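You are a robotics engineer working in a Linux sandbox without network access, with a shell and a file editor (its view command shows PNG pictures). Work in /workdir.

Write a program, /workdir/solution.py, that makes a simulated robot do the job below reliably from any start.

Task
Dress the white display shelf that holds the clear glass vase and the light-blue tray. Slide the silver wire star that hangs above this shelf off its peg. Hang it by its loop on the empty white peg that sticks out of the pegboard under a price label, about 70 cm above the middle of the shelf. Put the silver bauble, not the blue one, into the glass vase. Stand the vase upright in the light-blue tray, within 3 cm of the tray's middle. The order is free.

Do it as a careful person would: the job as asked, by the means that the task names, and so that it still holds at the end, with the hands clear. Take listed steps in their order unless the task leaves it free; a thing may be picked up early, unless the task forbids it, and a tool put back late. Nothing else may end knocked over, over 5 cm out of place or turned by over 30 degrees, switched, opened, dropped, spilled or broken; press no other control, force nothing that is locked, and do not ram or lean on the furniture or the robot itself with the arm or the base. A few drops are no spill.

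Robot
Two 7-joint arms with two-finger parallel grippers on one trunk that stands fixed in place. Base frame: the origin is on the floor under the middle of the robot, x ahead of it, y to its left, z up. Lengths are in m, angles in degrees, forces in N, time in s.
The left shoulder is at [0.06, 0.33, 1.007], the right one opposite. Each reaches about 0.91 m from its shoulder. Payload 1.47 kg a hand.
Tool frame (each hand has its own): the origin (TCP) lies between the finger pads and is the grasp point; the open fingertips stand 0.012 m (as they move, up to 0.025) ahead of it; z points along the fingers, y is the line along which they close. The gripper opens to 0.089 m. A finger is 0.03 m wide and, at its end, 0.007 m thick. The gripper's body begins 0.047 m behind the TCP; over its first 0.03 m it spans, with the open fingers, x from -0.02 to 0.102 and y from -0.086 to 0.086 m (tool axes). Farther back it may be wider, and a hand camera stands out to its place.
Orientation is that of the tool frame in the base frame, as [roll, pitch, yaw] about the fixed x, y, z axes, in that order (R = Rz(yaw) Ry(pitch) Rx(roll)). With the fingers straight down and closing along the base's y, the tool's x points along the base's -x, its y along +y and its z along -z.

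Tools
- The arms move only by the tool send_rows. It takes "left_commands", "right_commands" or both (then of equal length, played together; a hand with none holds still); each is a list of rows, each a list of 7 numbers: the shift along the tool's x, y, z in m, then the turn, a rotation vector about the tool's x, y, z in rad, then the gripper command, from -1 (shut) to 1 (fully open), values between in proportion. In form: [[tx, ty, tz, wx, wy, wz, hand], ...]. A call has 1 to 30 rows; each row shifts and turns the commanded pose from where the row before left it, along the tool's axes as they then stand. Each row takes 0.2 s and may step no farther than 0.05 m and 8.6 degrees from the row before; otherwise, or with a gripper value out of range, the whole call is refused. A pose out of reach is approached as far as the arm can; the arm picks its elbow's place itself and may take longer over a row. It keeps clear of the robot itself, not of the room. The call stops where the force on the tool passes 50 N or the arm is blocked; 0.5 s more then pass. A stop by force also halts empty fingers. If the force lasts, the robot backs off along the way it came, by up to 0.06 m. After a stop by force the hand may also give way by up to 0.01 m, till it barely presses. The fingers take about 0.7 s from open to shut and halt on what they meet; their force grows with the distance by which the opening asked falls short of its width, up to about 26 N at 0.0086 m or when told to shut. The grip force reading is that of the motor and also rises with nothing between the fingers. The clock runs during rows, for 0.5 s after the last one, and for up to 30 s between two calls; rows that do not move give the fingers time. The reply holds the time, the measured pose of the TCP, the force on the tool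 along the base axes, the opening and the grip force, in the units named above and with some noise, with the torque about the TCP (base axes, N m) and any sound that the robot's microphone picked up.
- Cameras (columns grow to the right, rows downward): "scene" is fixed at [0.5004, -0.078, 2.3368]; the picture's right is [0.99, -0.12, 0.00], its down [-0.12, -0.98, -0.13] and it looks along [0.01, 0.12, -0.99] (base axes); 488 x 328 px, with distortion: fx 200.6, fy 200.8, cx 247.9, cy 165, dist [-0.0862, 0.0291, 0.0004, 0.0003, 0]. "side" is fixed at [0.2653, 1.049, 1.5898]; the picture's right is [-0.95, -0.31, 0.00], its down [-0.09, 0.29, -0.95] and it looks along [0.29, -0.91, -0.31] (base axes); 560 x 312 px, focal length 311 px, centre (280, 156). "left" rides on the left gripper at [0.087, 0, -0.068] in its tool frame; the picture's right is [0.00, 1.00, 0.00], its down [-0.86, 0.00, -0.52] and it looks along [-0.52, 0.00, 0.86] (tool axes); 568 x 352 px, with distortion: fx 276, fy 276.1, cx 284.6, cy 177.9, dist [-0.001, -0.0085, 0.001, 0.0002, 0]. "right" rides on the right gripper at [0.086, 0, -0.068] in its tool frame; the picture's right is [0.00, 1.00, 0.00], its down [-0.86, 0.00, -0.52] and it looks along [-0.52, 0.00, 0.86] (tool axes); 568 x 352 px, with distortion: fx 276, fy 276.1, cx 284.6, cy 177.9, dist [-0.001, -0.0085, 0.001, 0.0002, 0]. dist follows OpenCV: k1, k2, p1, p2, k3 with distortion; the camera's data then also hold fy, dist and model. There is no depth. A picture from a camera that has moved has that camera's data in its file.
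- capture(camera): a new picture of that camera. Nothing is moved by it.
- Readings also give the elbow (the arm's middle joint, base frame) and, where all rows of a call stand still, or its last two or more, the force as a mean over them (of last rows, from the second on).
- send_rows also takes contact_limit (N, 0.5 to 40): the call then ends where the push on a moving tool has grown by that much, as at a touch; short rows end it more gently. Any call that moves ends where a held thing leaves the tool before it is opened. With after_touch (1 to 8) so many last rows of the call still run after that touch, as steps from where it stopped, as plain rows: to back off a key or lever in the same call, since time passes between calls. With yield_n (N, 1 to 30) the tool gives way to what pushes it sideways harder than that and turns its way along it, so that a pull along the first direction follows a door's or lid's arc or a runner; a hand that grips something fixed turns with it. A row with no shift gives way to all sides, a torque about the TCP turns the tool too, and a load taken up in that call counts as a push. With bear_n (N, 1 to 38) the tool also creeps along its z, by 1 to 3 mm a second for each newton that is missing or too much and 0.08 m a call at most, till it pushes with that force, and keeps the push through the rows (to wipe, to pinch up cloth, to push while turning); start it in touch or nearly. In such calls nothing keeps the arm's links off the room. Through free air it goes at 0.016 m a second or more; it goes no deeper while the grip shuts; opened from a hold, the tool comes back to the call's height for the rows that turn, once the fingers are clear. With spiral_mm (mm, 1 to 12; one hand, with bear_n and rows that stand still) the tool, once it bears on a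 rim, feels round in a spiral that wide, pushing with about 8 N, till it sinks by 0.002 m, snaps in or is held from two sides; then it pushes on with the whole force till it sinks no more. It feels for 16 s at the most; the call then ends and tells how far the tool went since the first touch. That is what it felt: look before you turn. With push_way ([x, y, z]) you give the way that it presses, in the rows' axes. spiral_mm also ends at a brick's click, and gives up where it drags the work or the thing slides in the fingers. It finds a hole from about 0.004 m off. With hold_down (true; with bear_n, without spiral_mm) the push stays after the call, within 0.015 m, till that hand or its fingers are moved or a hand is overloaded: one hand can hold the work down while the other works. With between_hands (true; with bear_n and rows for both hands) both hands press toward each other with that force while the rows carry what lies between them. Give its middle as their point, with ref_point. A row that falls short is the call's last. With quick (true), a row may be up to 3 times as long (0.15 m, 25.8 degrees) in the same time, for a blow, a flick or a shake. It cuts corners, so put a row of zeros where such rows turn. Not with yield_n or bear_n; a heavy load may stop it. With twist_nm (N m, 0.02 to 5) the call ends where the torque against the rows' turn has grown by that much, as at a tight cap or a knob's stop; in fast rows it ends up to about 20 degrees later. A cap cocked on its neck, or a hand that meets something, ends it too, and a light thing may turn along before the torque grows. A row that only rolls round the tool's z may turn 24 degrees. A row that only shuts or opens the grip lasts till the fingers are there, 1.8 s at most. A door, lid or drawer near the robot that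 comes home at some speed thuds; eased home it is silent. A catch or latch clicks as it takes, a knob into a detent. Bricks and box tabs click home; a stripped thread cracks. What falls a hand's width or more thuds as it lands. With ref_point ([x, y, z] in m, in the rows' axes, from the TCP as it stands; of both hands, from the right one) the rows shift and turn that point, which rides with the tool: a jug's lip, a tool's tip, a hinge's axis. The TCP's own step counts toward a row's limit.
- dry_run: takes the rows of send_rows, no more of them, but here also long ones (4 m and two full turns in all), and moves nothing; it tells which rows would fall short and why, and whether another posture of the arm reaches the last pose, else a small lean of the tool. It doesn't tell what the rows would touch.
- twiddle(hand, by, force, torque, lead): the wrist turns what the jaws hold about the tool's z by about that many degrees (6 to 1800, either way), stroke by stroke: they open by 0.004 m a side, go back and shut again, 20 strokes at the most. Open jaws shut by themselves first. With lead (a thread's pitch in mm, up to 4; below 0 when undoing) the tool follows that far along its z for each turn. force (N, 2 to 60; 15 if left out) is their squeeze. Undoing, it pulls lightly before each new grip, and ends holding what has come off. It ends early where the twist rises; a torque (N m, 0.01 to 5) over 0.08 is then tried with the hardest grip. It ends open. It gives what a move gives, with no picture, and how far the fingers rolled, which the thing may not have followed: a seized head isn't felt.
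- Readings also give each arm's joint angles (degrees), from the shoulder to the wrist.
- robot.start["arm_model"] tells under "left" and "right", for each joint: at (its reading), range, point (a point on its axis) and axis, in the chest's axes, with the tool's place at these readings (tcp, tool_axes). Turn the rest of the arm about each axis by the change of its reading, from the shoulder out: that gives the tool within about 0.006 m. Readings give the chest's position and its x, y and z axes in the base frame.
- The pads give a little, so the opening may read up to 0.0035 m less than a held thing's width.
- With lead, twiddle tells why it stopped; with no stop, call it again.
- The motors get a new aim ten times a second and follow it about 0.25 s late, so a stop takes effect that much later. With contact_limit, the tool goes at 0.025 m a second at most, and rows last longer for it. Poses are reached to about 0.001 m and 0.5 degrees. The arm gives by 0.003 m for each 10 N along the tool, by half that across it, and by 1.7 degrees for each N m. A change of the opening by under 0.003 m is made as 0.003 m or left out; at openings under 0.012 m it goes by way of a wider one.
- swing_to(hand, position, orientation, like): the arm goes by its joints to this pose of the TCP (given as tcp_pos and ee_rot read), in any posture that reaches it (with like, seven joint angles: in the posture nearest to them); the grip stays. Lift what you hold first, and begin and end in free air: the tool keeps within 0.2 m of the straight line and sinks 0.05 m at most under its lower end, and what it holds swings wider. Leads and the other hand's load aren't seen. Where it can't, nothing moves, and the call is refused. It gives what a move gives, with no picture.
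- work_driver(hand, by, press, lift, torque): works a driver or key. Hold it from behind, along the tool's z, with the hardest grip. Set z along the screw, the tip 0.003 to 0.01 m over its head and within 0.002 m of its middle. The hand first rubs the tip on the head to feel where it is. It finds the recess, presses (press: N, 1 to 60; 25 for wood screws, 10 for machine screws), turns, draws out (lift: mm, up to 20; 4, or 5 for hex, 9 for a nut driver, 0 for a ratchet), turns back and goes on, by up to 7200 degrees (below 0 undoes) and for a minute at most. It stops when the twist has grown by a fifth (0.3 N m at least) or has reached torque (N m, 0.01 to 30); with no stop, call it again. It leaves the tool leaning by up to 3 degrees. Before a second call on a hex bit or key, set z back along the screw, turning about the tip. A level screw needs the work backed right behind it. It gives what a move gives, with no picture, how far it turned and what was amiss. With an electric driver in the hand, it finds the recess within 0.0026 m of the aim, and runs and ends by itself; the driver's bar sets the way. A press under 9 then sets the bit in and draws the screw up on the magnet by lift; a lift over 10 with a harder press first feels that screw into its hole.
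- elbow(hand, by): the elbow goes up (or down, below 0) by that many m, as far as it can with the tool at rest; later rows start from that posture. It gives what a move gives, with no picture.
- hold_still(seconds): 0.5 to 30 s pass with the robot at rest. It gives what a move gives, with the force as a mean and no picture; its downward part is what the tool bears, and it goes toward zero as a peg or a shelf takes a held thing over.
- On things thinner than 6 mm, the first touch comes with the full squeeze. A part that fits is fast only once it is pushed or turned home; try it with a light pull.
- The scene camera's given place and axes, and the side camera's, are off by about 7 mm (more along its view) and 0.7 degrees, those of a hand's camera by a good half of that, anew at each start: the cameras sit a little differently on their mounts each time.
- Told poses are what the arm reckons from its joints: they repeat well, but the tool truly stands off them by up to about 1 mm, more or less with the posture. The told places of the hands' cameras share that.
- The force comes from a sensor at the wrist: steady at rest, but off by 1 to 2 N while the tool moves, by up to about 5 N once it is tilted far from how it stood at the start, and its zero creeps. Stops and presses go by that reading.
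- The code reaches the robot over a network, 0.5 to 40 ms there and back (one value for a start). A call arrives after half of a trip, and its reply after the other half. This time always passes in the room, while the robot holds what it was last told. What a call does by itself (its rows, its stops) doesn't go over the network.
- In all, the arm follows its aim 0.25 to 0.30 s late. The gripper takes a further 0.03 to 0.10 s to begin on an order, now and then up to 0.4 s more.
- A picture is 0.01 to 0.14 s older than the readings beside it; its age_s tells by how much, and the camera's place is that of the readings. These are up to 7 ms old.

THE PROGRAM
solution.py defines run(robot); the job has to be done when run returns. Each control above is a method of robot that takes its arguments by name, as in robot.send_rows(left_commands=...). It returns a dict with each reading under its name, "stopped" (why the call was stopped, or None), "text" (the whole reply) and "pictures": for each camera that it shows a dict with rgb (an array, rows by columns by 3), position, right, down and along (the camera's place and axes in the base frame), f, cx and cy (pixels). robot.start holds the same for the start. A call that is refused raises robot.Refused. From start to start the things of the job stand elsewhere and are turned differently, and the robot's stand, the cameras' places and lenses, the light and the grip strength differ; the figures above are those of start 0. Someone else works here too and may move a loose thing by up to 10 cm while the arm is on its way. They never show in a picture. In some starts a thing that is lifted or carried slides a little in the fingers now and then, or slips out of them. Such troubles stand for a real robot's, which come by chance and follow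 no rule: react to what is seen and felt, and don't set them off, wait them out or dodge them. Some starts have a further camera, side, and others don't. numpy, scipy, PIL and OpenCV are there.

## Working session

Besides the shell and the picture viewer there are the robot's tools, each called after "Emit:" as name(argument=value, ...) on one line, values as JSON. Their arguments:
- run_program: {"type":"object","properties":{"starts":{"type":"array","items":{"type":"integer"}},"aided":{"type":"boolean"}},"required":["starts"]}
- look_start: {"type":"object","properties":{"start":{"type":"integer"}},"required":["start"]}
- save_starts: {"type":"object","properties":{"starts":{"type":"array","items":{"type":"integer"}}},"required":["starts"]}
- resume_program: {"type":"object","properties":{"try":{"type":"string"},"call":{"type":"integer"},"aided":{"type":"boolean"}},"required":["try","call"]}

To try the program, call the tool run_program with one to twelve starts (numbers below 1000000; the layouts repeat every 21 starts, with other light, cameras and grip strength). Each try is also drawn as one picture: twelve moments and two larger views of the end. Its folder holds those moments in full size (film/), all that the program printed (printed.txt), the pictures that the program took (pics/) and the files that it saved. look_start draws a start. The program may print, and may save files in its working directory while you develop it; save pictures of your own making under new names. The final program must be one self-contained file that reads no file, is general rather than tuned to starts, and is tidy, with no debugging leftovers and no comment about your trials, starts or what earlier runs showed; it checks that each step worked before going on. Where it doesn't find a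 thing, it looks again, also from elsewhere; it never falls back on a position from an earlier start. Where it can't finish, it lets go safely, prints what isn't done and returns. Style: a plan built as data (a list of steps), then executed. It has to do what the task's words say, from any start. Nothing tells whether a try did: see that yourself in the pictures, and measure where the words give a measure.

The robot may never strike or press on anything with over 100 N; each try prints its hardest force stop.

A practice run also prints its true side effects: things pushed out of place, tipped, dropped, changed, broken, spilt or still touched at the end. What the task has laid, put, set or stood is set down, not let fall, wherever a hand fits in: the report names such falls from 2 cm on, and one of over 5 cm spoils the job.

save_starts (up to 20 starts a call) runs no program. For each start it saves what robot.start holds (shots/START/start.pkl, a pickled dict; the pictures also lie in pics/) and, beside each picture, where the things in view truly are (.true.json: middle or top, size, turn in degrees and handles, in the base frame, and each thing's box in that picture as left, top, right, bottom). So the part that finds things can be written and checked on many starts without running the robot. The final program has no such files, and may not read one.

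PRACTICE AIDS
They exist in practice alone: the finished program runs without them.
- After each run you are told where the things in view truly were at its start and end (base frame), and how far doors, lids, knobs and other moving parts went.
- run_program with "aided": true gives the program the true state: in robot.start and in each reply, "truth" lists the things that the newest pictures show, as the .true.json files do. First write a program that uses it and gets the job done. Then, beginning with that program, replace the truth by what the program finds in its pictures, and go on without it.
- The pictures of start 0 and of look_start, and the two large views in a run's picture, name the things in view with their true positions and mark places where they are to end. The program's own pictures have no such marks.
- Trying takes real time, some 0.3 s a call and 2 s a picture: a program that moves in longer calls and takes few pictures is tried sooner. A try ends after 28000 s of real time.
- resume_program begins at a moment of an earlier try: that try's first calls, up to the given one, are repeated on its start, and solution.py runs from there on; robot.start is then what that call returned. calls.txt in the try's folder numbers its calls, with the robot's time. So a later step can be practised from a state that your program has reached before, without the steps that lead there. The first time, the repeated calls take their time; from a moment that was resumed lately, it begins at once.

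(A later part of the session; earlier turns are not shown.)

```bash
cd /workdir && cat src/g_routes.py src/i_plan.py
```

```text
# ---------------------------------------------------------------- grasps and paths

Grasp = namedtuple("Grasp", "cost pose")
RIM_OPENING, WIRE_OPENING, BAUBLE_OPENING = 0.03, 0.018, 0.08
STAR_AND_PEGS = ("star", "old peg", "new peg")
STANDOFF, VASE_LIFT = 0.07, 0.018
VASE_BALLS = np.array([[0, 0, 0.03, 0.062], [0, 0, 0.09, 0.067], [0, 0, 0.15, 0.072],
                       [0, 0, 0.208, 0.076]])


def carrying(grasps, paths):
    """Tool routes that take a thing with each grasp along each path, with approach and retreat."""
    routes = []
    for grasp, path in itertools.product(grasps, paths):
        tools = [compose(pose, grasp.pose) for pose in path.poses]
        poses = [backed(tools[0], STANDOFF), *tools, backed(tools[-1], STANDOFF)]
        routes.append(Route(grasp.cost + path.cost, poses))
    return routes


def path_gaps(room, points, radii, poses):
    """How near each of a thing's balls comes to an obstacle along a path."""
    stops = [place(pose, points) for pose in poses]
    swept = np.vstack([np.linspace(a, b, 12) for a, b in zip(stops, stops[1:])])
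    return room.gaps(swept, radii).min(0)


def vase_grasps():
    """Pinches on each wall under the rim, with the whole pads lying on the glass."""
    (belly, low), (rim, high) = ((VASE_INSIDE + VASE_OUTSIDE)[1:] / 2) * [np.cos(30 * DEG), 1]
    grasps = []
    for wall, side, tilt in itertools.product(range(6), (-1, 1), (0, -10, 10, -20, 20)):
        out = turn(UP, (30 + 60 * wall) * DEG) @ AHEAD
        down = unit((belly - rim) * out + (low - high) * UP)
        R = frame(down, side * np.cross(UP, out)) @ turn(LEFT, tilt * DEG)
        grasps.append(Grasp((tilt / 10) ** 2, Pose(rim * out + high * UP + 0.02 * down, R)))
    return grasps


def vase_paths(room, start, goal):
    """Ways for the vase, close above the shelf, from a pose to a place, ending turned any way."""
    room, paths = room.without("vase", "tray", "shelf"), []
    yaw, height = yaw_of(start), goal[2] + VASE_LIFT
    over, above = np.r_[start.p[:2], height], np.r_[goal[:2], height]
    for swerve, rise in [(0, 0), (0.05, 0), (-0.05, 0), (0.1, 0), (-0.1, 0), (0, 0.1)]:
        places = [over + rise * UP, (over + above) / 2 + swerve * AHEAD + rise * UP,
                  above + rise * UP, above, goal]
        gap = path_gaps(room, VASE_BALLS[:, :3], VASE_BALLS[:, 3],
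                        [Pose(p, np.eye(3)) for p in places[:3]]).min()
        ends = room.gaps(VASE_BALLS[:, :3] + np.array([over, goal])[:, None], VASE_BALLS[:, 3]).min()
        if gap > min(0.015, ends - 0.002):
            for spin in np.arange(-60, 61, 15) * DEG:
                turns = [turn(UP, yaw + share * spin) for share in (0, 0.5, 1, 1, 1)]
                cost = 10 * abs(swerve) + 80 * rise + abs(spin)
                paths.append(Route(cost, [start, *map(Pose, places, turns)]))
    return paths


def downward_frames():
    """Tool orientations with the fingers pointing down or slantwise down, closing level."""
    frames = []
    for tilt, heading, side in itertools.product((5, 20, 35, 50, 62), range(0, 360, 15), (-1, 1)):
        level = turn(UP, heading * DEG) @ AHEAD
        frames.append(frame(np.sin(tilt * DEG) * level - np.cos(tilt * DEG) * UP, side * (level + UP)))
    return frames


def bauble_routes(middle):
    """Hand routes that come down on a bauble, grasp it and lift it a little."""
    routes = []
    for R in downward_frames():
        grasp = backed(Pose(middle, R), 0.006)
        routes.append(Route(0.0, [backed(grasp, STANDOFF), grasp, shifted(grasp, 0.04 * UP)]))
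    return routes


def release_routes(mouth, held, cap):
    """Hand routes that bring a bauble down to the vase's mouth, as near as the fingers allow.

    Held is the bauble's middle in the tool frame, and cap the way its cap points there.
    """
    routes, balls = [], np.vstack([hand_balls(2 * BAUBLE_RADIUS), hand_balls(BAUBLE_OPENING)])
    for R in downward_frames():
        lowest = ((balls[:, :3] - held) @ R[2] - balls[:, 3]).min()
        release = Pose(mouth + (0.006 - lowest) * UP - R @ held, R)
        askew = 0 if cap is None else np.arccos(np.clip(R[2] @ cap, -1, 1))
        poses = [shifted(release, 0.04 * UP), release, backed(release, STANDOFF)]
        routes.append(Route((askew / (25 * DEG)) ** 2, poses))
    return routes


def star_grasps():
    """Pinches on the upright spoke in front, under its struts, which catch the star if it slides.

    The camera is better off below the fingers, from where it sees more of the star.
    """
    spoke = turn(AHEAD, STAR_LEAN) @ UP
    return [Grasp(cost, Pose(0.052 * spoke - 0.015 * AHEAD, frame(AHEAD, side * spoke)))
            for cost, side in ((0.0, -1), (3.0, 1))]


def by_the_eye(eye, R):
    """The star's pose with the widest part of its loop at that place."""
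    return Pose(eye - R @ STAR_EYE, R)


def star_exits(star, peg):
    """Poses that lift the star on a peg and slide it off, with the peg's tip passing the loop's eye."""
    eye, tip = place(star, STAR_EYE), peg.p + PEG_TIP
    return [by_the_eye(np.r_[x, eye[1], tip[2]], star.R) for x in (eye[0], tip[0] - 0.025)]


def star_entries(room, wall, peg):
    """Paths that thread the star's loop over a peg's tip and let it down, clear of what stands below."""
    room, paths = room.without(*STAR_AND_PEGS), []
    tip, points = peg.p + PEG_TIP, along(star_wires()[:10], 0.01)[0]
    for depth, roll, yaw in itertools.product(np.arange(0.04, wall.x - peg.p[0] - 0.05, 0.02),
                                              (0, -7, 7, -14, 14), (0, -15, 15)):
        R = turn(UP, yaw * DEG) @ turn(AHEAD, roll * DEG)
        seat = peg.p + depth * AHEAD
        poses = [by_the_eye(tip - 0.045 * AHEAD, R), by_the_eye(np.r_[peg.p[:2], tip[2]], R),
                 by_the_eye(seat + 0.004 * UP, R), by_the_eye(seat, np.eye(3)),
                 Pose(seat - STAR_APEX, np.eye(3))]
        gap = path_gaps(room, points, STAR_WIRE / 2, poses).min()
        cost = 10 * depth + abs(roll) / 10 + abs(yaw) / 10 + 12 * max(0, 1 - gap / 0.03) ** 2
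        paths.append(Route(cost, poses))
    return sorted(paths, key=lambda path: path.cost)[:30]


def star_crossings(start, entries):
    """Paths that take the star from in front of one peg across to the start of each entry."""
    paths = []
    for entry, swing in itertools.product(entries, (0, -20, 20, -40)):
        first = entry.poses[0]
        front = np.r_[min(start.p[0], first.p[0]), (start.p[1] + first.p[1]) / 2, start.p[2]]
        above = np.r_[first.p[:2], start.p[2]]
        poses = [start, Pose(front, turn(UP, swing * DEG)), Pose(above, first.R), *entry.poses]
        paths.append(Route(entry.cost + abs(swing) / 30, poses))
    return paths
# ---------------------------------------------------------------- the plan

Task = namedtuple("Task", "goal fetch deliver check search put_back waits")
ROUNDS, TRIES = 2, 4


def make_plan(job):
    """The star waits for the rest: on its new peg it is in the way of what goes into the tray."""
    return [
        Task("put the silver bauble into the vase",
             fetch=[job.clear_hands, job.take_bauble],
             deliver=[job.let_bauble_into_vase],
             check=job.check_bauble,
             search=[partial(job.shop.scan_shelf, LOOSE)],
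             put_back=job.put_bauble_back, waits=False),
        Task("stand the vase in the middle of the tray",
             fetch=[job.clear_hands, job.take_vase],
             deliver=[job.secure_vase, job.carry_vase_to_tray, job.set_vase_down],
             check=job.check_vase,
             search=[partial(job.shop.scan_shelf, ("vase", "tray", "blue bauble"))],
             put_back=job.put_vase_back, waits=False),
        Task("hang the star on the empty peg",
             fetch=[job.clear_hands, job.take_star],
             deliver=[job.slide_star_off, job.hang_star],
             check=job.check_star,
             search=[],
             put_back=job.put_star_back, waits=True),
    ]


def succeeds(*steps):
    """Run steps until one has trouble, and tell whether all went well."""
    try:
        for step in steps:
            step()
    except Trouble as trouble:
        print(f"Trouble: {trouble}.")
        return False
    return True


def carry_out(job, task):
    """Try a task a few times, and leave nothing in the hands."""
    for _ in range(TRIES):
        if succeeds(*([] if job.hold else task.fetch), *task.deliver, task.check):
            return True
        succeeds(job.let_go_if_lost)
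        if not job.hold and succeeds(*task.search, task.check):
            return True
    for last_resort in (task.put_back, job.put_down, job.let_go_if_lost):
        if job.hold:
            succeeds(last_resort)
    return False


def run(robot):
    job = Job(robot)
    undone = make_plan(job)
    if succeeds(job.shop.survey):
        for rounds_left in reversed(range(ROUNDS)):
            for task in list(undone):
                waiting = task.waits and rounds_left and len(undone) > 1
                if not waiting and carry_out(job, task):
                    undone.remove(task)
        succeeds(job.clear_hands)
    for task in undone:
        print(f"Not done: {task.goal}.")
```

```bash
cd /workdir && cat src/a_head.py src/e_rig.py
```

```text
"""Dress the display shelf: vase into the tray, silver bauble into the vase, star onto the empty peg.

The hand cameras are calibrated on the pegboard's holes, and each thing is found by fitting its
shape to their pictures. Every move is tried on a model of the arms and the room before it is
made. The job itself is a list of steps, each with a check that tells whether it is done.
Lengths are in metres, angles in radians and forces in newtons, all in the robot's base frame.
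"""

import itertools
import warnings
from collections import namedtuple
from functools import partial
from operator import attrgetter

import cv2
import numpy as np
from scipy import ndimage
from scipy.optimize import least_squares
from scipy.spatial.transform import Rotation as Rot

warnings.filterwarnings("ignore", message="Gimbal lock")

HANDS = ("left", "right")
AHEAD, LEFT, UP = np.eye(3)
DEG = np.pi / 180

# The robot.
STRAIGHT_ELBOW, FOLDED_ELBOW, FOLDED_WRIST = 25 * DEG, 170 * DEG, 158 * DEG
WIDE_OPEN = 0.089
HAND_LENGTH, REACH = 0.247, 0.72
CAMERA_PLACE = np.array([0.087, 0.0, -0.068])
CAMERA_AXES = np.array([[0.0, -0.856, -0.517], [1.0, 0.0, 0.0], [0.0, -0.517, 0.856]])

# The furniture.
HOLE_PITCH = 0.0254
SHELF_DEPTH = 0.32
PEG_HEIGHT = 0.70
PEG_RADIUS = 0.0025
PEG_TIP = np.array([-0.018, 0.0, 0.015])
BAY_EDGE = 0.53

# The things. The vase's rings are (corner radius, height) from foot to rim.
VASE_OUTSIDE = np.array([[0.056, 0.0], [0.076, 0.208], [0.044, 0.289]])
VASE_INSIDE = np.array([[0.052, 0.009], [0.070, 0.208], [0.040, 0.289]])
VASE_HEIGHT = VASE_OUTSIDE[-1, 1]
VASE_WEIGHT = 9.5
TRAY_SIZE = np.array([0.17, 0.14, 0.012])
TRAY_CORNERS = np.array([[1, 1, 0], [-1, 1, 0], [-1, -1, 0], [1, -1, 0]]) * TRAY_SIZE / 2
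TRAY_FLOOR = 0.002
BAUBLE_RADIUS = 0.03
STAR_RADIUS = 0.202
STAR_BULGE = 0.029
STAR_LEAN = 0.9 * DEG
STAR_WIRE = 0.004
STAR_LOOP = np.array([[0, 0.004, 0.203], [0, 0.0135, 0.252], [0, 0, 0.265]])
STAR_WEIGHT = 1.7

# From the star's middle: where a peg lies in the loop, and where it passes through most freely.
STAR_APEX, STAR_EYE = 0.2605 * UP, 0.246 * UP

# How far from its last place a thing is looked for at first.
MOVED = 0.13

Pose = namedtuple("Pose", "p R")


class Trouble(Exception):
    """A step cannot go on as it was planned."""


def unit(v):
    v = np.asarray(v, float)
    return v / np.linalg.norm(v, axis=-1, keepdims=True)


def turn(axis, angle):
    return Rot.from_rotvec(unit(axis) * angle).as_matrix()


def frame(z, x):
    """The rotation with this z axis whose x axis lies nearest to the given one."""
    z = unit(z)
    x = unit(x - z * np.dot(x, z))
    return np.column_stack([x, np.cross(z, x), z])


def shifted(pose, by):
    return Pose(pose.p + by, pose.R)


def backed(pose, by):
    """A tool pose drawn back along the fingers."""
    return shifted(pose, -by * pose.R[:, 2])


def compose(a, b):
    return Pose(a.p + a.R @ b.p, a.R @ b.R)


def inverse(pose):
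    return Pose(-pose.R.T @ pose.p, pose.R.T)


def place(pose, points):
    return np.asarray(points) @ pose.R.T + pose.p


def level_distance(a, b):
    return np.linalg.norm((a.p - b.p)[:2])


def yaw_of(pose):
    return np.arctan2(pose.R[1, 0], pose.R[0, 0])


def angle_between(Ra, Rb):
    return Rot.from_matrix(Ra.T @ Rb).magnitude()


def along(segments, spacing):
    """Points spread over line segments, and the direction of the segment at each."""
    points, ways = [], []
    for a, b in segments:
        n = max(1, round(np.linalg.norm(b - a) / spacing))
        points.append(a + np.outer((np.arange(n) + 0.5) / n, b - a))
        ways.append(np.tile(unit(b - a), (n, 1)))
    return np.vstack(points), np.vstack(ways)


def rod_distance(points, a, b):
    """Distance of points from the segment between a and b."""
    off, way = points - a, b - a
    share = np.clip((off * way).sum(-1) / ((way * way).sum(-1) + 1e-12), 0, 1)
    return np.linalg.norm(off - share[..., None] * way, axis=-1)
# ---------------------------------------------------------------- moving the arms

Route = namedtuple("Route", "cost poses")
Choice = namedtuple("Choice", "cost hand way poses")
NO_LOAD = np.zeros((0, 4))
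LEAST_SLACK, AMPLE_SLACK = np.array([9 * DEG, 0.023]), np.array([25 * DEG, 0.06])


def other(hand):
    return HANDS[hand == "left"]


def steps_between(a, b, pace, spin):
    return max(1, int(np.ceil(max(np.linalg.norm(b.p - a.p) / pace,
                                  angle_between(a.R, b.R) / spin) - 1e-6)))


def crowding(gaps, comfort=0.03):
    """A cost that grows as balls come nearer to obstacles than is comfortable."""
    return (np.maximum(0, 1 - gaps / comfort) ** 2).sum(-1)


def camera_pose(eye, target, top):
    """The tool pose whose camera sees target from eye, a little above the fingers."""
    right, down, ahead = (frame(target - eye, -np.asarray(top)) @ turn(UP, -90 * DEG)).T
    R = turn(right, -8 * DEG) @ np.column_stack([right, down, ahead]) @ CAMERA_AXES.T
    R = Rot.from_matrix(R).as_matrix()
    return Pose(eye - R @ CAMERA_PLACE, R)


class Rig:
    """The robot, with its latest readings and the room that it has to keep clear of."""

    def __init__(self, robot):
        self.robot, self.readings = robot, robot.start
        self.arms = {hand: Arm(robot.start, hand) for hand in HANDS}
        self.asked = dict.fromkeys(HANDS, WIDE_OPEN)
        self.load = dict.fromkeys(HANDS, NO_LOAD)
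        self.mounts = dict.fromkeys(HANDS, np.zeros(6))
        self.room = Room({"trunk": trunk(self.arms.values())})
        self.random = np.random.default_rng(0)

    def pose(self, hand):
        angles = self.readings[f"{hand}_ee_rot"]
        return Pose(np.array(self.readings[f"{hand}_tcp_pos"], float),
                    Rot.from_euler("xyz", angles, degrees=True).as_matrix())

    def posture(self, hand):
        return np.radians(self.readings[f"{hand}_joint angles"])

    def width(self, hand):
        return self.readings[f"{hand}_gripper_width"]

    def force(self, hand):
        self.readings = self.robot.hold_still(seconds=0.6)
        return np.array(self.readings.get(f"{hand}_mean force", self.readings[f"{hand}_force"]))

    def picture(self, hand):
        view = View(self.robot.capture(camera=hand)["pictures"][hand], hand, self.mounts[hand])
        for *centre, radius in self.load[hand]:
            view.hide(place(self.pose(hand), centre), radius)
        return view

    def send(self, hand, moves, **options):
        command = 2 * self.asked[hand] / WIDE_OPEN - 1
        rows = [[*map(float, move), float(command)] for move in moves]
        try:
            self.readings = self.robot.send_rows(**{f"{hand}_commands": rows}, **options)
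        except self.robot.Refused as refusal:
            raise Trouble(f"a move was refused: {refusal}") from refusal
        return self.readings["stopped"]

    def grip(self, hand, opening):
        self.asked[hand] = opening
        self.send(hand, [np.zeros(6)])
        return self.width(hand)

    def glide(self, hand, *poses, pace=0.03, touch=None):
        """Move in straight lines through the poses. With touch, tell whether one ended it."""
        moves, at = [], self.pose(hand)
        for pose in poses:
            n = steps_between(at, pose, pace, min(8 * DEG, pace * 250 * DEG))
            twist = Rot.from_matrix(at.R.T @ pose.R).as_rotvec() / n
            for k in range(n):
                R = at.R @ Rot.from_rotvec(twist * k).as_matrix()
                moves.append(np.r_[R.T @ (pose.p - at.p) / n, twist])
            at = pose
        options = {"contact_limit": touch} if touch else {}
        for k in range(0, len(moves), 30):
            stopped = self.send(hand, moves[k:k + 30], **options)
            if stopped and touch:
                return True
            if stopped:
                raise Trouble(f"the {hand} arm was stopped: {stopped}")
        now = self.pose(hand)
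        if np.linalg.norm(now.p - at.p) > 0.012 or angle_between(now.R, at.R) > 5 * DEG:
            raise Trouble(f"the {hand} arm fell short of its aim")
        return False

    def surroundings(self, hand, room=None):
        rods = self.arms[other(hand)].rods(self.posture(other(hand)))
        return (room or self.room).plus(other_arm=rods)

    def balls(self, hand, opening=None):
        return np.vstack([hand_balls(self.width(hand) if opening is None else opening),
                          self.load[hand]])

    def gaps(self, hand, q, room, balls):
        """For each posture, how far each ball of the arm, hand and load is from touching."""
        arm = self.arms[hand]
        tcp, rot, points, _ = arm.forward(q)
        centres = balls[:, :3] @ rot.transpose(0, 2, 1) + tcp[:, None]
        upper_arm = rod_distance(centres, arm.shoulder, points[:, 2:3]) - 0.08 - balls[:, 3]
        return np.hstack([np.minimum(room.gaps(centres, balls[:, 3]), upper_arm),
                          room.gaps(*arm.links(q))])

    def rehearse(self, hand, q, p, R, room, balls, margin):
        """Follow straight lines through poses (p, R) from postures q, many at once.

        Gives the indices of those that get through, their last postures and their costs.
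        """
        arm, alive = self.arms[hand], np.arange(len(q))
        gaps, slack = self.gaps(hand, q, room, balls), arm.slack(q)
        margin = np.minimum(margin, gaps.min(1) - 0.002)
        least_slack = np.minimum(LEAST_SLACK, slack - 0.1 * LEAST_SLACK)
        gaps, slack = np.ones_like(gaps), np.ones_like(slack)
        for leg in range(p.shape[1] - 1):
            shift = p[:, leg + 1] - p[:, leg]
            twist = Rot.from_matrix(np.swapaxes(R[:, leg], 1, 2) @ R[:, leg + 1]).as_rotvec()
            steps = np.ceil(np.maximum(np.linalg.norm(shift, axis=1) / 0.03,
                                       np.linalg.norm(twist, axis=1) / (8 * DEG)))
            for k in itertools.count(1):
                i = alive[steps[alive] >= k]
                if not len(i):
                    break
                share = (k / steps[i])[:, None]
                aim = R[i, leg] @ Rot.from_rotvec(twist[i] * share).as_matrix()
                after, ok = arm.solve(p[i, leg] + shift[i] * share, aim, q[i], 3)
                ok &= np.abs(after - q[i]).max(1) < 22 * DEG
                q[i], slack[i] = after, np.minimum(slack[i], arm.slack(after))
                gaps[i] = np.minimum(gaps[i], self.gaps(hand, after, room, balls))
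                ok &= (slack[i] > least_slack[i]).all(1) & (gaps[i].min(1) > margin[i])
                alive = np.setdiff1d(alive, i[~ok])
        cost = crowding(gaps) + np.maximum(0, 1 - slack / AMPLE_SLACK) @ (2.5, 10) + arm.awkwardness(q)
        return alive, q[alive], cost[alive]

    def ways(self, hand, p, R, spread):
        """Ways to poses (p, R) through two poses between, bent at random by about spread."""
        arm, now, n = self.arms[hand], self.posture(hand), len(p)
        seeds = np.where(self.random.random((n, 1)) < 0.4, now, (arm.low + arm.high) / 2)
        seeds += self.random.normal(0, 1, (n, 7)) * [0.5, 0.4, 0.5, 0.3, 0.5, 0.6, 1.0]
        goal, ok = arm.solve(p, R, seeds, 20, ease=0.1)
        knots = np.linspace(np.tile(now, (n, 1)), goal, 4, axis=1)
        bend = self.random.normal(0, 1, (n, 1, 7)) + self.random.normal(0, 0.6, (n, 2, 7))
        knots[:, 1:3] += bend * spread * self.random.random((n, 1, 1))
        tcp, rot, _, _ = arm.forward(knots.reshape(-1, 7))
        tcp, rot = tcp.reshape(n, 4, 3), rot.reshape(n, 4, 3, 3)
        tcp[:, 3], rot[:, 3] = p, R
        length = np.linalg.norm(np.diff(knots, axis=1), axis=2).sum(1)
        return np.flatnonzero(ok), tcp, rot, length

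    def screen(self, hand, routes, room, balls):
        """The routes' poses as arrays, and a lower bound on the cost of each."""
        p = np.array([[pose.p for pose in route.poses] for route in routes])
        R = np.array([[pose.R for pose in route.poses] for route in routes])
        stretch = np.linalg.norm(p - HAND_LENGTH * R[..., 2] - self.arms[hand].shoulder, axis=2).max(1)
        least = np.full(len(routes), np.inf)
        i = np.flatnonzero(stretch < REACH)
        gaps = room.gaps(balls[:, :3] @ np.swapaxes(R[i], -1, -2) + p[i, :, None], balls[:, 3]).min(1)
        least[i] = np.where(gaps.min(1) > 0.002, crowding(gaps), np.inf)
        return p, R, least + [route.cost for route in routes]

    def choose(self, hand, routes, touching=(), opening=None, room=None):
        """The best of the routes for this arm, with a free way to its first pose, or None.

        Along the route itself, the things named in touching don't count as obstacles.
        """
        room, balls = self.surroundings(hand, room), self.balls(hand, opening)
        at_work, now = room.without(*touching), self.posture(hand)
        p, R, least = self.screen(hand, routes, at_work, balls)
        first = balls[:, :3] @ np.swapaxes(R[:, 0], 1, 2) + p[:, :1]
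        margins = np.minimum(0.015, room.gaps(first, balls[:, 3]).min(1) - 0.002)
        least[margins <= 0] = np.inf
        order = np.argsort(least)[:np.isfinite(least).sum()]
        best = None
        for spread, k in itertools.product((0.4, 0.8), range(0, min(len(order), 400), 40)):
            if best and best.cost < least[order[k]] + 2.5 + k / 40:
                continue
            index = np.resize(order[k:k + 40], 400)
            i, way_p, way_R, length = self.ways(hand, p[index, 0], R[index, 0], spread)
            j, q, cost = self.rehearse(hand, np.tile(now, (len(i), 1)), way_p[i], way_R[i],
                                       room, balls, margins[index[i]])
            i = i[j]
            j, _, more = self.rehearse(hand, q, p[index[i]], R[index[i]], at_work, balls, 0.002)
            i = i[j]
            total = [routes[n].cost for n in index[i]] + 0.2 * length[i] + 0.5 * cost[j] + more
            if len(i) and (not best or total.min() < best.cost):
                i = i[np.argmin(total)]
                way = [Pose(*pose) for pose in zip(way_p[i, 1:], way_R[i, 1:])]
                best = Choice(total.min(), hand, way, routes[index[i]].poses)
        return best

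    def choose_among(self, hands, routes, **options):
        choices = [self.choose(hand, routes, **options) for hand in hands if routes]
        return min(filter(None, choices), key=lambda choice: choice.cost, default=None)

    def go_on(self, hand, routes, touching=()):
        """The poses of the best route that begins about where the hand is, or None."""
        now, room = self.pose(hand), self.surroundings(hand).without(*touching)
        routes = [Route(cost + angle_between(now.R, poses[0].R) / (3 * DEG), [now, *poses])
                  for cost, poses in routes if np.linalg.norm(poses[0].p - now.p) < 0.03
                  and angle_between(now.R, poses[0].R) < 12 * DEG]
        if not routes:
            return None
        p, R, least = self.screen(hand, routes, room, self.balls(hand))
        i = np.flatnonzero(np.isfinite(least))
        q = np.tile(self.posture(hand), (len(i), 1))
        j, _, cost = self.rehearse(hand, q, p[i], R[i], room, self.balls(hand), 0.002)
        costs = cost + [routes[n].cost for n in i[j]]
        return routes[i[j][np.argmin(costs)]].poses[1:] if len(j) else None

    def travel(self, choice):
        """Bring the arm to the first pose of the chosen route."""
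        self.glide(choice.hand, *choice.way, pace=0.045)

    def look(self, hands, target, offset, top=None):
        """A view of target from about that offset, or None if no camera can be brought there.

        If top is given, that direction is to point up in the picture.
        """
        target, offset, routes = np.array(target, float), np.array(offset, float), []
        blinds = self.surroundings(hands[0], Room()) if len(hands) == 1 else Room()
        for stray in np.linspace(0, 1, 200) ** 0.7:
            miss = self.random.normal(0, 0.3 * stray, 3)
            roll = self.random.normal(0, 0.7 * stray)
            eye = target + offset + np.linalg.norm(offset) * miss
            up = self.random.normal(size=3) if top is None else turn(offset, roll) @ top
            hidden = blinds.gaps(np.linspace(eye, target, 12)[:-2], 0.0).min() < 0.02
            cost = 8 * np.linalg.norm(miss) + 5 * hidden + (0 if top is None else abs(roll))
            routes.append(Route(cost, [camera_pose(eye, target, up)]))
        choice = self.choose_among(hands, routes)
        if choice:
            self.travel(choice)
        return choice and self.picture(choice.hand)

    def park(self, hand, rest):
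        """Bring the hand to about that place, out of the other one's way."""
        if np.linalg.norm(self.pose(hand).p - rest) > 0.15:
            misses = self.random.normal(0, 0.04, (80, 3))
            fingers = unit(AHEAD - UP) + self.random.normal(0, 0.3, (80, 3))
            routes = [Route(10 * np.linalg.norm(miss), [Pose(rest + miss, frame(z, AHEAD + UP))])
                      for miss, z in zip(misses, fingers)]
            choice = self.choose(hand, routes)
            if choice:
                self.travel(choice)
```

```bash
cd /workdir && cat src/b_arm.py src/f_shop.py
```

```text
# ---------------------------------------------------------------- models of the robot and the room


def hand_balls(opening):
    """Balls (x, y, z, radius) in the tool frame that cover the hand."""
    half = opening / 2
    tip = np.sqrt(0.055**2 - (half - 0.008) ** 2) - 0.030
    balls = [(0.095, 0, -0.082, 0.031), (0.06, 0, -0.12, 0.022), (-0.047, 0, -0.135, 0.028),
             (0, 0, -0.17, 0.05), (0, 0, -0.21, 0.05), (0, 0, -0.255, 0.052)]
    for side in (-1, 1):
        for x in (-0.008, 0.008):
            balls += [(x, side * (half + 0.003), tip - 0.007, 0.008),
                      (x, side * (half + 0.005), tip - 0.022, 0.009)]
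        balls += [(0, side * (half + 0.013), tip - 0.044, 0.018),
                  (0, side * (half + 0.020), -0.060, 0.023),
                  (0, side * 0.027, -0.095, 0.035), (0, side * 0.018, -0.13, 0.04)]
    return np.array(balls)


def jacobian(tcp, points, axes):
    """For each joint, how it shifts the tool and how it turns a lever of 0.3 m on it."""
    return np.concatenate([np.cross(axes, tcp[:, None] - points), 0.3 * axes], 2)


class Arm:
    """Kinematics of one arm, for many postures at once."""

    def __init__(self, start, hand):
        model = start["arm_model"][hand]
        chest = np.array(start["chest axes"], float).T
        origin = np.array(start["chest position"], float)
        self.q0 = np.radians(model["at"])
        self.low, self.high = np.radians(model["range"]).T
        self.low[3], self.high[3], self.high[5] = STRAIGHT_ELBOW, FOLDED_ELBOW, FOLDED_WRIST
        self.points = np.array(model["point"]) @ chest.T + origin
        self.axes = unit(model["axis"]) @ chest.T
        self.tcp = chest @ np.array(model["tcp"]) + origin
        self.rot = Rot.from_matrix(chest @ np.array(model["tool_axes"]).T).as_matrix()
        self.skew = np.cross(np.eye(3)[None], self.axes[:, None])
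        self.shoulder = self.points[0]

    def forward(self, q):
        """Tool position and rotation, and each joint's point and axis."""
        d = (np.atleast_2d(q) - self.q0)[..., None, None]
        turns = np.eye(3) + np.sin(d) * self.skew + (1 - np.cos(d)) * (self.skew @ self.skew)
        n = len(turns)
        R, t = np.tile(np.eye(3), (n, 1, 1)), np.zeros((n, 3))
        points, axes = np.empty((n, 7, 3)), np.empty((n, 7, 3))
        for j in range(7):
            points[:, j], axes[:, j] = R @ self.points[j] + t, R @ self.axes[j]
            R = R @ turns[:, j]
            t = points[:, j] - R @ self.points[j]
        return R @ self.tcp + t, R @ self.rot, points, axes

    def pose(self, q):
        tcp, rot, _, _ = self.forward(q)
        return Pose(tcp[0], rot[0])

    def solve(self, p, R, q, rounds, ease=0.0):
        """Postures near q that reach the poses, and which of them do.

        With ease, the joints also drift away from their limits.
        """
        q = np.array(q, float)
        middle, half = (self.high + self.low) / 2, (self.high - self.low) / 2
        for k in range(rounds + 1):
            tcp, rot, points, axes = self.forward(q)
            twist = Rot.from_matrix(R @ rot.transpose(0, 2, 1)).as_rotvec()
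            error = np.hstack([p - tcp, 0.3 * twist])
            if k == rounds:
                return q, np.abs(error).max(1) < 1e-3
            J = jacobian(tcp, points, axes)
            Jt = J.transpose(0, 2, 1)
            pull = -ease * ((q - middle) / half) ** 5 * (k < rounds - 5)
            rest = error[..., None] - Jt @ pull[..., None]
            step = pull + (J @ np.linalg.solve(Jt @ J + 1e-4 * np.eye(6), rest))[..., 0]
            step *= np.minimum(1, 0.5 / (np.abs(step).max(1, keepdims=True) + 1e-9))
            q = np.clip(q + step, self.low + 0.03, self.high - 0.03)

    def slack(self, q):
        """How far postures are from a joint's limit, and how far from a singular posture.

        Near a singular posture, an arm that holds something begins to swing by itself.
        """
        tcp, _, points, axes = self.forward(q)
        weakest = np.linalg.svd(jacobian(tcp, points, axes), compute_uv=False)[:, -1]
        return np.column_stack([np.minimum(q - self.low, self.high - q).min(-1), weakest])

    def awkwardness(self, q):
        """A cost for postures that leave little freedom for the next move."""
        return 0.6 * (((2 * q - self.low - self.high) / (self.high - self.low)) ** 2).sum(-1)

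    def links(self, q):
        """Centres and radii of balls that cover the upper arm and the forearm."""
        _, _, points, axes = self.forward(q)
        top, elbow, wrist = points[:, 2], points[:, 3], points[:, 5]
        hinge, forearm, bend = axes[:, 3], axes[:, 4], axes[:, 5]
        forearm = forearm * np.sign(self.axes[4] @ (self.points[5] - self.points[3]))
        balls = [(0.4 * self.shoulder + 0.6 * top, 0.07), (0.15 * self.shoulder + 0.85 * top, 0.07),
                 (elbow, 0.065), (elbow + 0.08 * hinge, 0.06),
                 (wrist - 0.31 * forearm + 0.07 * hinge, 0.06),
                 (wrist - 0.24 * forearm + 0.02 * hinge, 0.065), (wrist - 0.17 * forearm, 0.06),
                 (wrist - 0.09 * forearm + 0.02 * bend, 0.06), (wrist + 0.05 * bend, 0.055),
                 (wrist - 0.015 * bend, 0.055)]
        return np.stack([centre for centre, _ in balls], 1), np.array([r for _, r in balls])

    def rods(self, q):
        """The whole arm in one posture, as rods for the other arm to keep off."""
        tool, points = self.pose(q), self.forward(q)[2][0]
        wrist, palm, camera, *fingers = place(tool, [
            (0, 0, -0.25), (0, 0, -0.11), CAMERA_PLACE, (0, 0.05, -0.06), (0, -0.05, -0.06),
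            (0, 0.045, 0), (0, -0.045, 0)])
        return [(self.shoulder, points[3], 0.11), (points[3], points[5], 0.10),
                (wrist, palm, 0.06), (palm, camera, 0.035), (*fingers[:2], 0.04),
                (*fingers[2:], 0.03)]


class Room:
    """Named obstacles: boxes (low corner, high corner) and rods (end, end, radius)."""

    def __init__(self, parts=()):
        self.parts = dict(parts)

    def without(self, *names):
        return Room((name, part) for name, part in self.parts.items() if name not in names)

    def plus(self, **parts):
        return Room({**self.parts, **parts})

    def gaps(self, centres, radii):
        """Distance of each ball from the nearest obstacle."""
        centres = np.asarray(centres, np.float32)
        nearest = np.full(centres.shape[:-1], np.inf, np.float32)
        for shape in itertools.chain(*self.parts.values()):
            a, b = np.array(shape[:2], np.float32)
            if len(shape) == 3:
                distance = rod_distance(centres, a, b) - shape[2]
            else:
                out = np.maximum(a - centres, centres - b)
                distance = np.linalg.norm(np.maximum(out, 0), axis=-1) + np.minimum(out.max(-1), 0)
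            nearest = np.minimum(nearest, distance)
        return nearest - radii


def trunk(arms):
    """The robot's base plate, mast, head and shoulder columns."""
    columns = [(arm.shoulder - 0.27 * UP, arm.shoulder, 0.07) for arm in arms]
    return columns + [((-0.15, -0.44, 0), (0.16, 0.44, 0.75)),
                      ((-0.1, 0, 0.7), (-0.1, 0, 1.5), 0.06),
                      ((-0.075, -0.04, 1.54), (-0.075, 0.04, 1.54), 0.115)]
# ---------------------------------------------------------------- knowing the shelf

LOOSE = ("vase", "tray", "silver bauble", "blue bauble")
FROM_ABOVE = ((-0.14, 0.0, 0.32), (-0.2, 0.18, 0.26), (-0.2, -0.18, 0.26))
FROM_AHEAD = ((-0.26, -0.16, 0.04), (-0.26, 0.16, 0.04), (-0.3, 0.0, 0.12))


def obstacles(name, pose, wall):
    """Boxes and rods that cover a thing."""
    p = pose.p
    if name == "vase":
        return [(p + 0.05 * UP, p + 0.2 * UP, 0.078),
                (p + (-0.048, -0.048, 0.2), p + (0.048, 0.048, VASE_HEIGHT))]
    if name == "tray":
        return [(a, b, 0.006) for a, b in closed(place(pose, TRAY_CORNERS) + 0.006 * UP)]
    if name == "star":
        corners = place(pose, grid((-0.04, 0.04), (-0.2, 0.2), (-0.17, 0.27)))
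        return [(corners.min(0), corners.max(0))]
    if name.endswith("peg"):
        return [(p + a, p + b, 0.008) for a, b in peg_wires(wall.x - p[0])]
    return [(p, p + 0.015 * UP, BAUBLE_RADIUS)]


def furniture(wall, middle):
    """The pegboard, the shelves and the neighbouring goods around a shelf with that middle."""
    x, z, edge = wall.x, wall.shelf, middle - BAY_EDGE
    return {"board": [((x, -2, 0), (x + 1, 2, 3))],
            "shelf": [((x - SHELF_DEPTH, -2, 0), (x, 2, z)), ((x - 0.52, -2, 0), (x, 2, z - 0.07))],
            "pictures": [((x - 0.35, -2, z + 0.84), (x, 2, 3))],
            "next bay": [((x - 0.35, -2, 0), (x, edge, z + 0.26)),
                         ((x - 0.41, -2, 0), (x, edge, z + 0.23)),
                         ((x - 0.35, -2, 0), (x, edge - 0.04, 3))]}


def view_sets(views, more):
    """The views at hand, then these with each further one, and that one alone."""
    views = list(views)
    if views:
        yield views
    for view in more:
        views = views + [view]
        yield views
        if len(views) > 1:
            yield [view]


class Things(dict):
    """The poses of the things that have been found, by name."""

    def __missing__(self, name):
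        raise Trouble(f"the {name} hasn't been found")


class Shop:
    """Where the shelf and the things are, and the looks that keep this up to date."""

    def __init__(self, rig):
        self.rig, self.wall, self.things = rig, None, Things()

    def note(self, name, pose):
        self.things[name] = pose
        self.rig.room = self.rig.room.plus(**{name: obstacles(name, pose, self.wall)})

    def forget(self, name):
        self.things.pop(name, None)
        self.rig.room = self.rig.room.without(name)

    def keep_off(self, depth, height):
        """Keep the arms that far from the pegboard, up to that height above the shelf."""
        x, z = self.wall
        self.rig.room = self.rig.room.plus(unseen=[((x - depth, -2, 0), (x, 2, z + height))])

    def rest(self, hand):
        side = np.sign(self.rig.arms[hand].shoulder[1])
        self.rig.park(hand, np.array([min(self.wall.x - 0.46, 0.33), 0.55 * side, self.wall.shelf + 0.42]))

    def looks(self, *requests):
        """Views for the requests that can be met, each taken only when it is asked for."""
        return filter(None, (self.rig.look(*request) for request in requests))

    def find(self, name, views, more, near=None):
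        """Find a thing in the views, taking further ones from more while it doesn't show.

        A faint sighting will do where it is just at the place that was expected.
        """
        finder, enough = FINDERS[name]
        for chosen in view_sets(views, more):
            pose, score = finder(chosen, self.wall, near)
            expected = near and pose and np.linalg.norm(pose.p - near.p) < 0.007
            if score >= (enough / 2 if expected else enough):
                self.note(name, pose)
                return pose
        raise Trouble(f"the {name} isn't to be seen")

    def spot(self, name, hands=HANDS, views=()):
        """Find a thing again near where it was, with the views at hand or new ones by the hands."""
        near = self.things[name]
        target = near.p + 0.1 * UP * (name in ("vase", "star"))
        offsets = FROM_AHEAD if name == "star" else FROM_ABOVE
        return self.find(name, views, self.looks(*[(hands, target, offset) for offset in offsets]), near)

    def survey(self):
        views = self.find_wall()
        self.find_star_and_pegs(views)
        self.scan_shelf(LOOSE)

    def find_wall(self):
        """Measure the pegboard, the shelf's height and the cameras' mounts. Gives the views."""
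        rig = self.rig
        first = [rig.picture(hand) for hand in HANDS]
        for raises in itertools.count():
            strength, board = max((guess_board(view, np.arange(0.55, 1.1, 0.002)) for view in first),
                                  key=lambda guess: guess[0])
            if strength > 40:
                break
            if raises == 3:
                raise Trouble("the pegboard isn't to be seen")
            for hand in HANDS:
                p, R = rig.pose(hand)
                rig.glide(hand, Pose(p - 0.02 * AHEAD, turn(LEFT, -15 * DEG) @ R))
                first.append(rig.picture(hand))
        x, z = self.wall = Wall(board[0], shelf_height(first, board[0]))
        rig.room = rig.room.plus(**furniture(self.wall, -1.0))
        self.keep_off(0.35, 2.0)
        for hand in HANDS:
            excess = rig.pose(hand).p[0] - (x - 0.44)
            if excess > 0:
                rig.glide(hand, shifted(rig.pose(hand), -excess * AHEAD))
        left, right = ["left"], ["right"]
        requests = [(left, (x - 0.2, 0.40, z + 0.54), (-0.30, -0.22, 0.08), UP - 2 * LEFT),
                    (left, (x - 0.2, 0.42, z + 0.52), (-0.34, 0.0, 0.15), UP),
                    (left, (x - 0.2, 0.36, z + 0.56), (-0.28, 0.27, 0.0), UP),
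                    (right, (x - 0.1, -0.2, z + 0.35), (-0.38, 0.0, 0.2), UP + 2 * LEFT),
                    (right, (x - 0.12, 0.03, z + 0.66), (-0.34, -0.3, 0.0), UP),
                    (right, (x - 0.12, 0.03, z + 0.66), (-0.33, -0.1, -0.25))]
        views = []
        for last in (False, False, True):
            views += self.looks(*requests)
            try:
                rig.mounts, board = calibrate(first + views, x)
                break
            except Trouble:
                if last:
                    raise
                requests = [request[:3] for request in requests]
        self.wall = Wall(board[0], shelf_height(first + views, board[0]))
        return views

    def find_star_and_pegs(self, views):
        x, z = self.wall
        more = self.looks(*[(HANDS, (x - 0.2, y, z + 0.5), offset)
                            for offset in FROM_AHEAD for y in (0.4, 0.0, -0.4)])
        loop = self.find("star", views, more).p + STAR_APEX
        ys = np.arange(-0.6, 0.8, 0.004)
        rods = find_rods(views, self.wall, ys[np.abs(ys - loop[1]) > 0.15],
                         z + PEG_HEIGHT + np.arange(-0.05, 0.05, 0.004), 8)
        self.note("old peg", Pose(np.r_[x - 0.33, loop[1:]], np.eye(3)))
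        for rod, last in zip(rods, [False] * (len(rods) - 1) + [True]):
            self.note("new peg", Pose(np.r_[x - 0.33, rod.pose.p[1:]], np.eye(3)))
            self.rig.room = self.rig.room.plus(**furniture(self.wall, rod.pose.p[1]))
            self.keep_off(0.33, 0.3)
            try:
                self.measure_peg("new peg", ["right"], (-0.17, -0.17, -0.06), (-0.17, 0.0, -0.18))
                break
            except Trouble:
                if last:
                    raise
        self.measure_peg("old peg", ["left"], (-0.26, 0.26, 0.03), (-0.3, -0.14, -0.16))

    def measure_peg(self, name, hands, *offsets):
        near = self.things[name]
        target = np.r_[self.wall.x - 0.17, near.p[1:]]
        views = list(self.looks(*[(hands, target, offset) for offset in offsets]))
        more = self.looks(*[(HANDS, target, (-0.28, y, z)) for y, z in ((0.14, -0.15), (-0.22, 0.04))])
        self.find(name, views, more, near)

    def scan_shelf(self, names):
        """Look along the whole shelf for these things.

        One that doesn't show counts as not found, but the arms still keep off its last place.
        """
        (x, z), middle = self.wall, self.things["new peg"].p[1]
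        self.keep_off(0.33, 0.3)
        views = list(self.looks(
            (["left"], (x - 0.16, middle + 0.28, z), (-0.24, 0.1, 0.3)),
            *[(["right"], (x - 0.16, middle + y, z + 0.1), (-0.1, 0.0, 0.42), AHEAD)
              for y in (0.03, -0.2, -0.4)]))
        more = self.looks(*[(HANDS, (x - 0.16, middle + y, z + 0.05), offset)
                            for offset in FROM_ABOVE[:2] for y in (0.35, 0.1, -0.15, -0.4)])
        for name, spare in zip(names, itertools.tee(more, len(names))):
            try:
                self.find(name, views, spare)
            except Trouble:
                self.things.pop(name, None)
        if "vase" in self.things:
            self.rig.room = self.rig.room.without("unseen")
```

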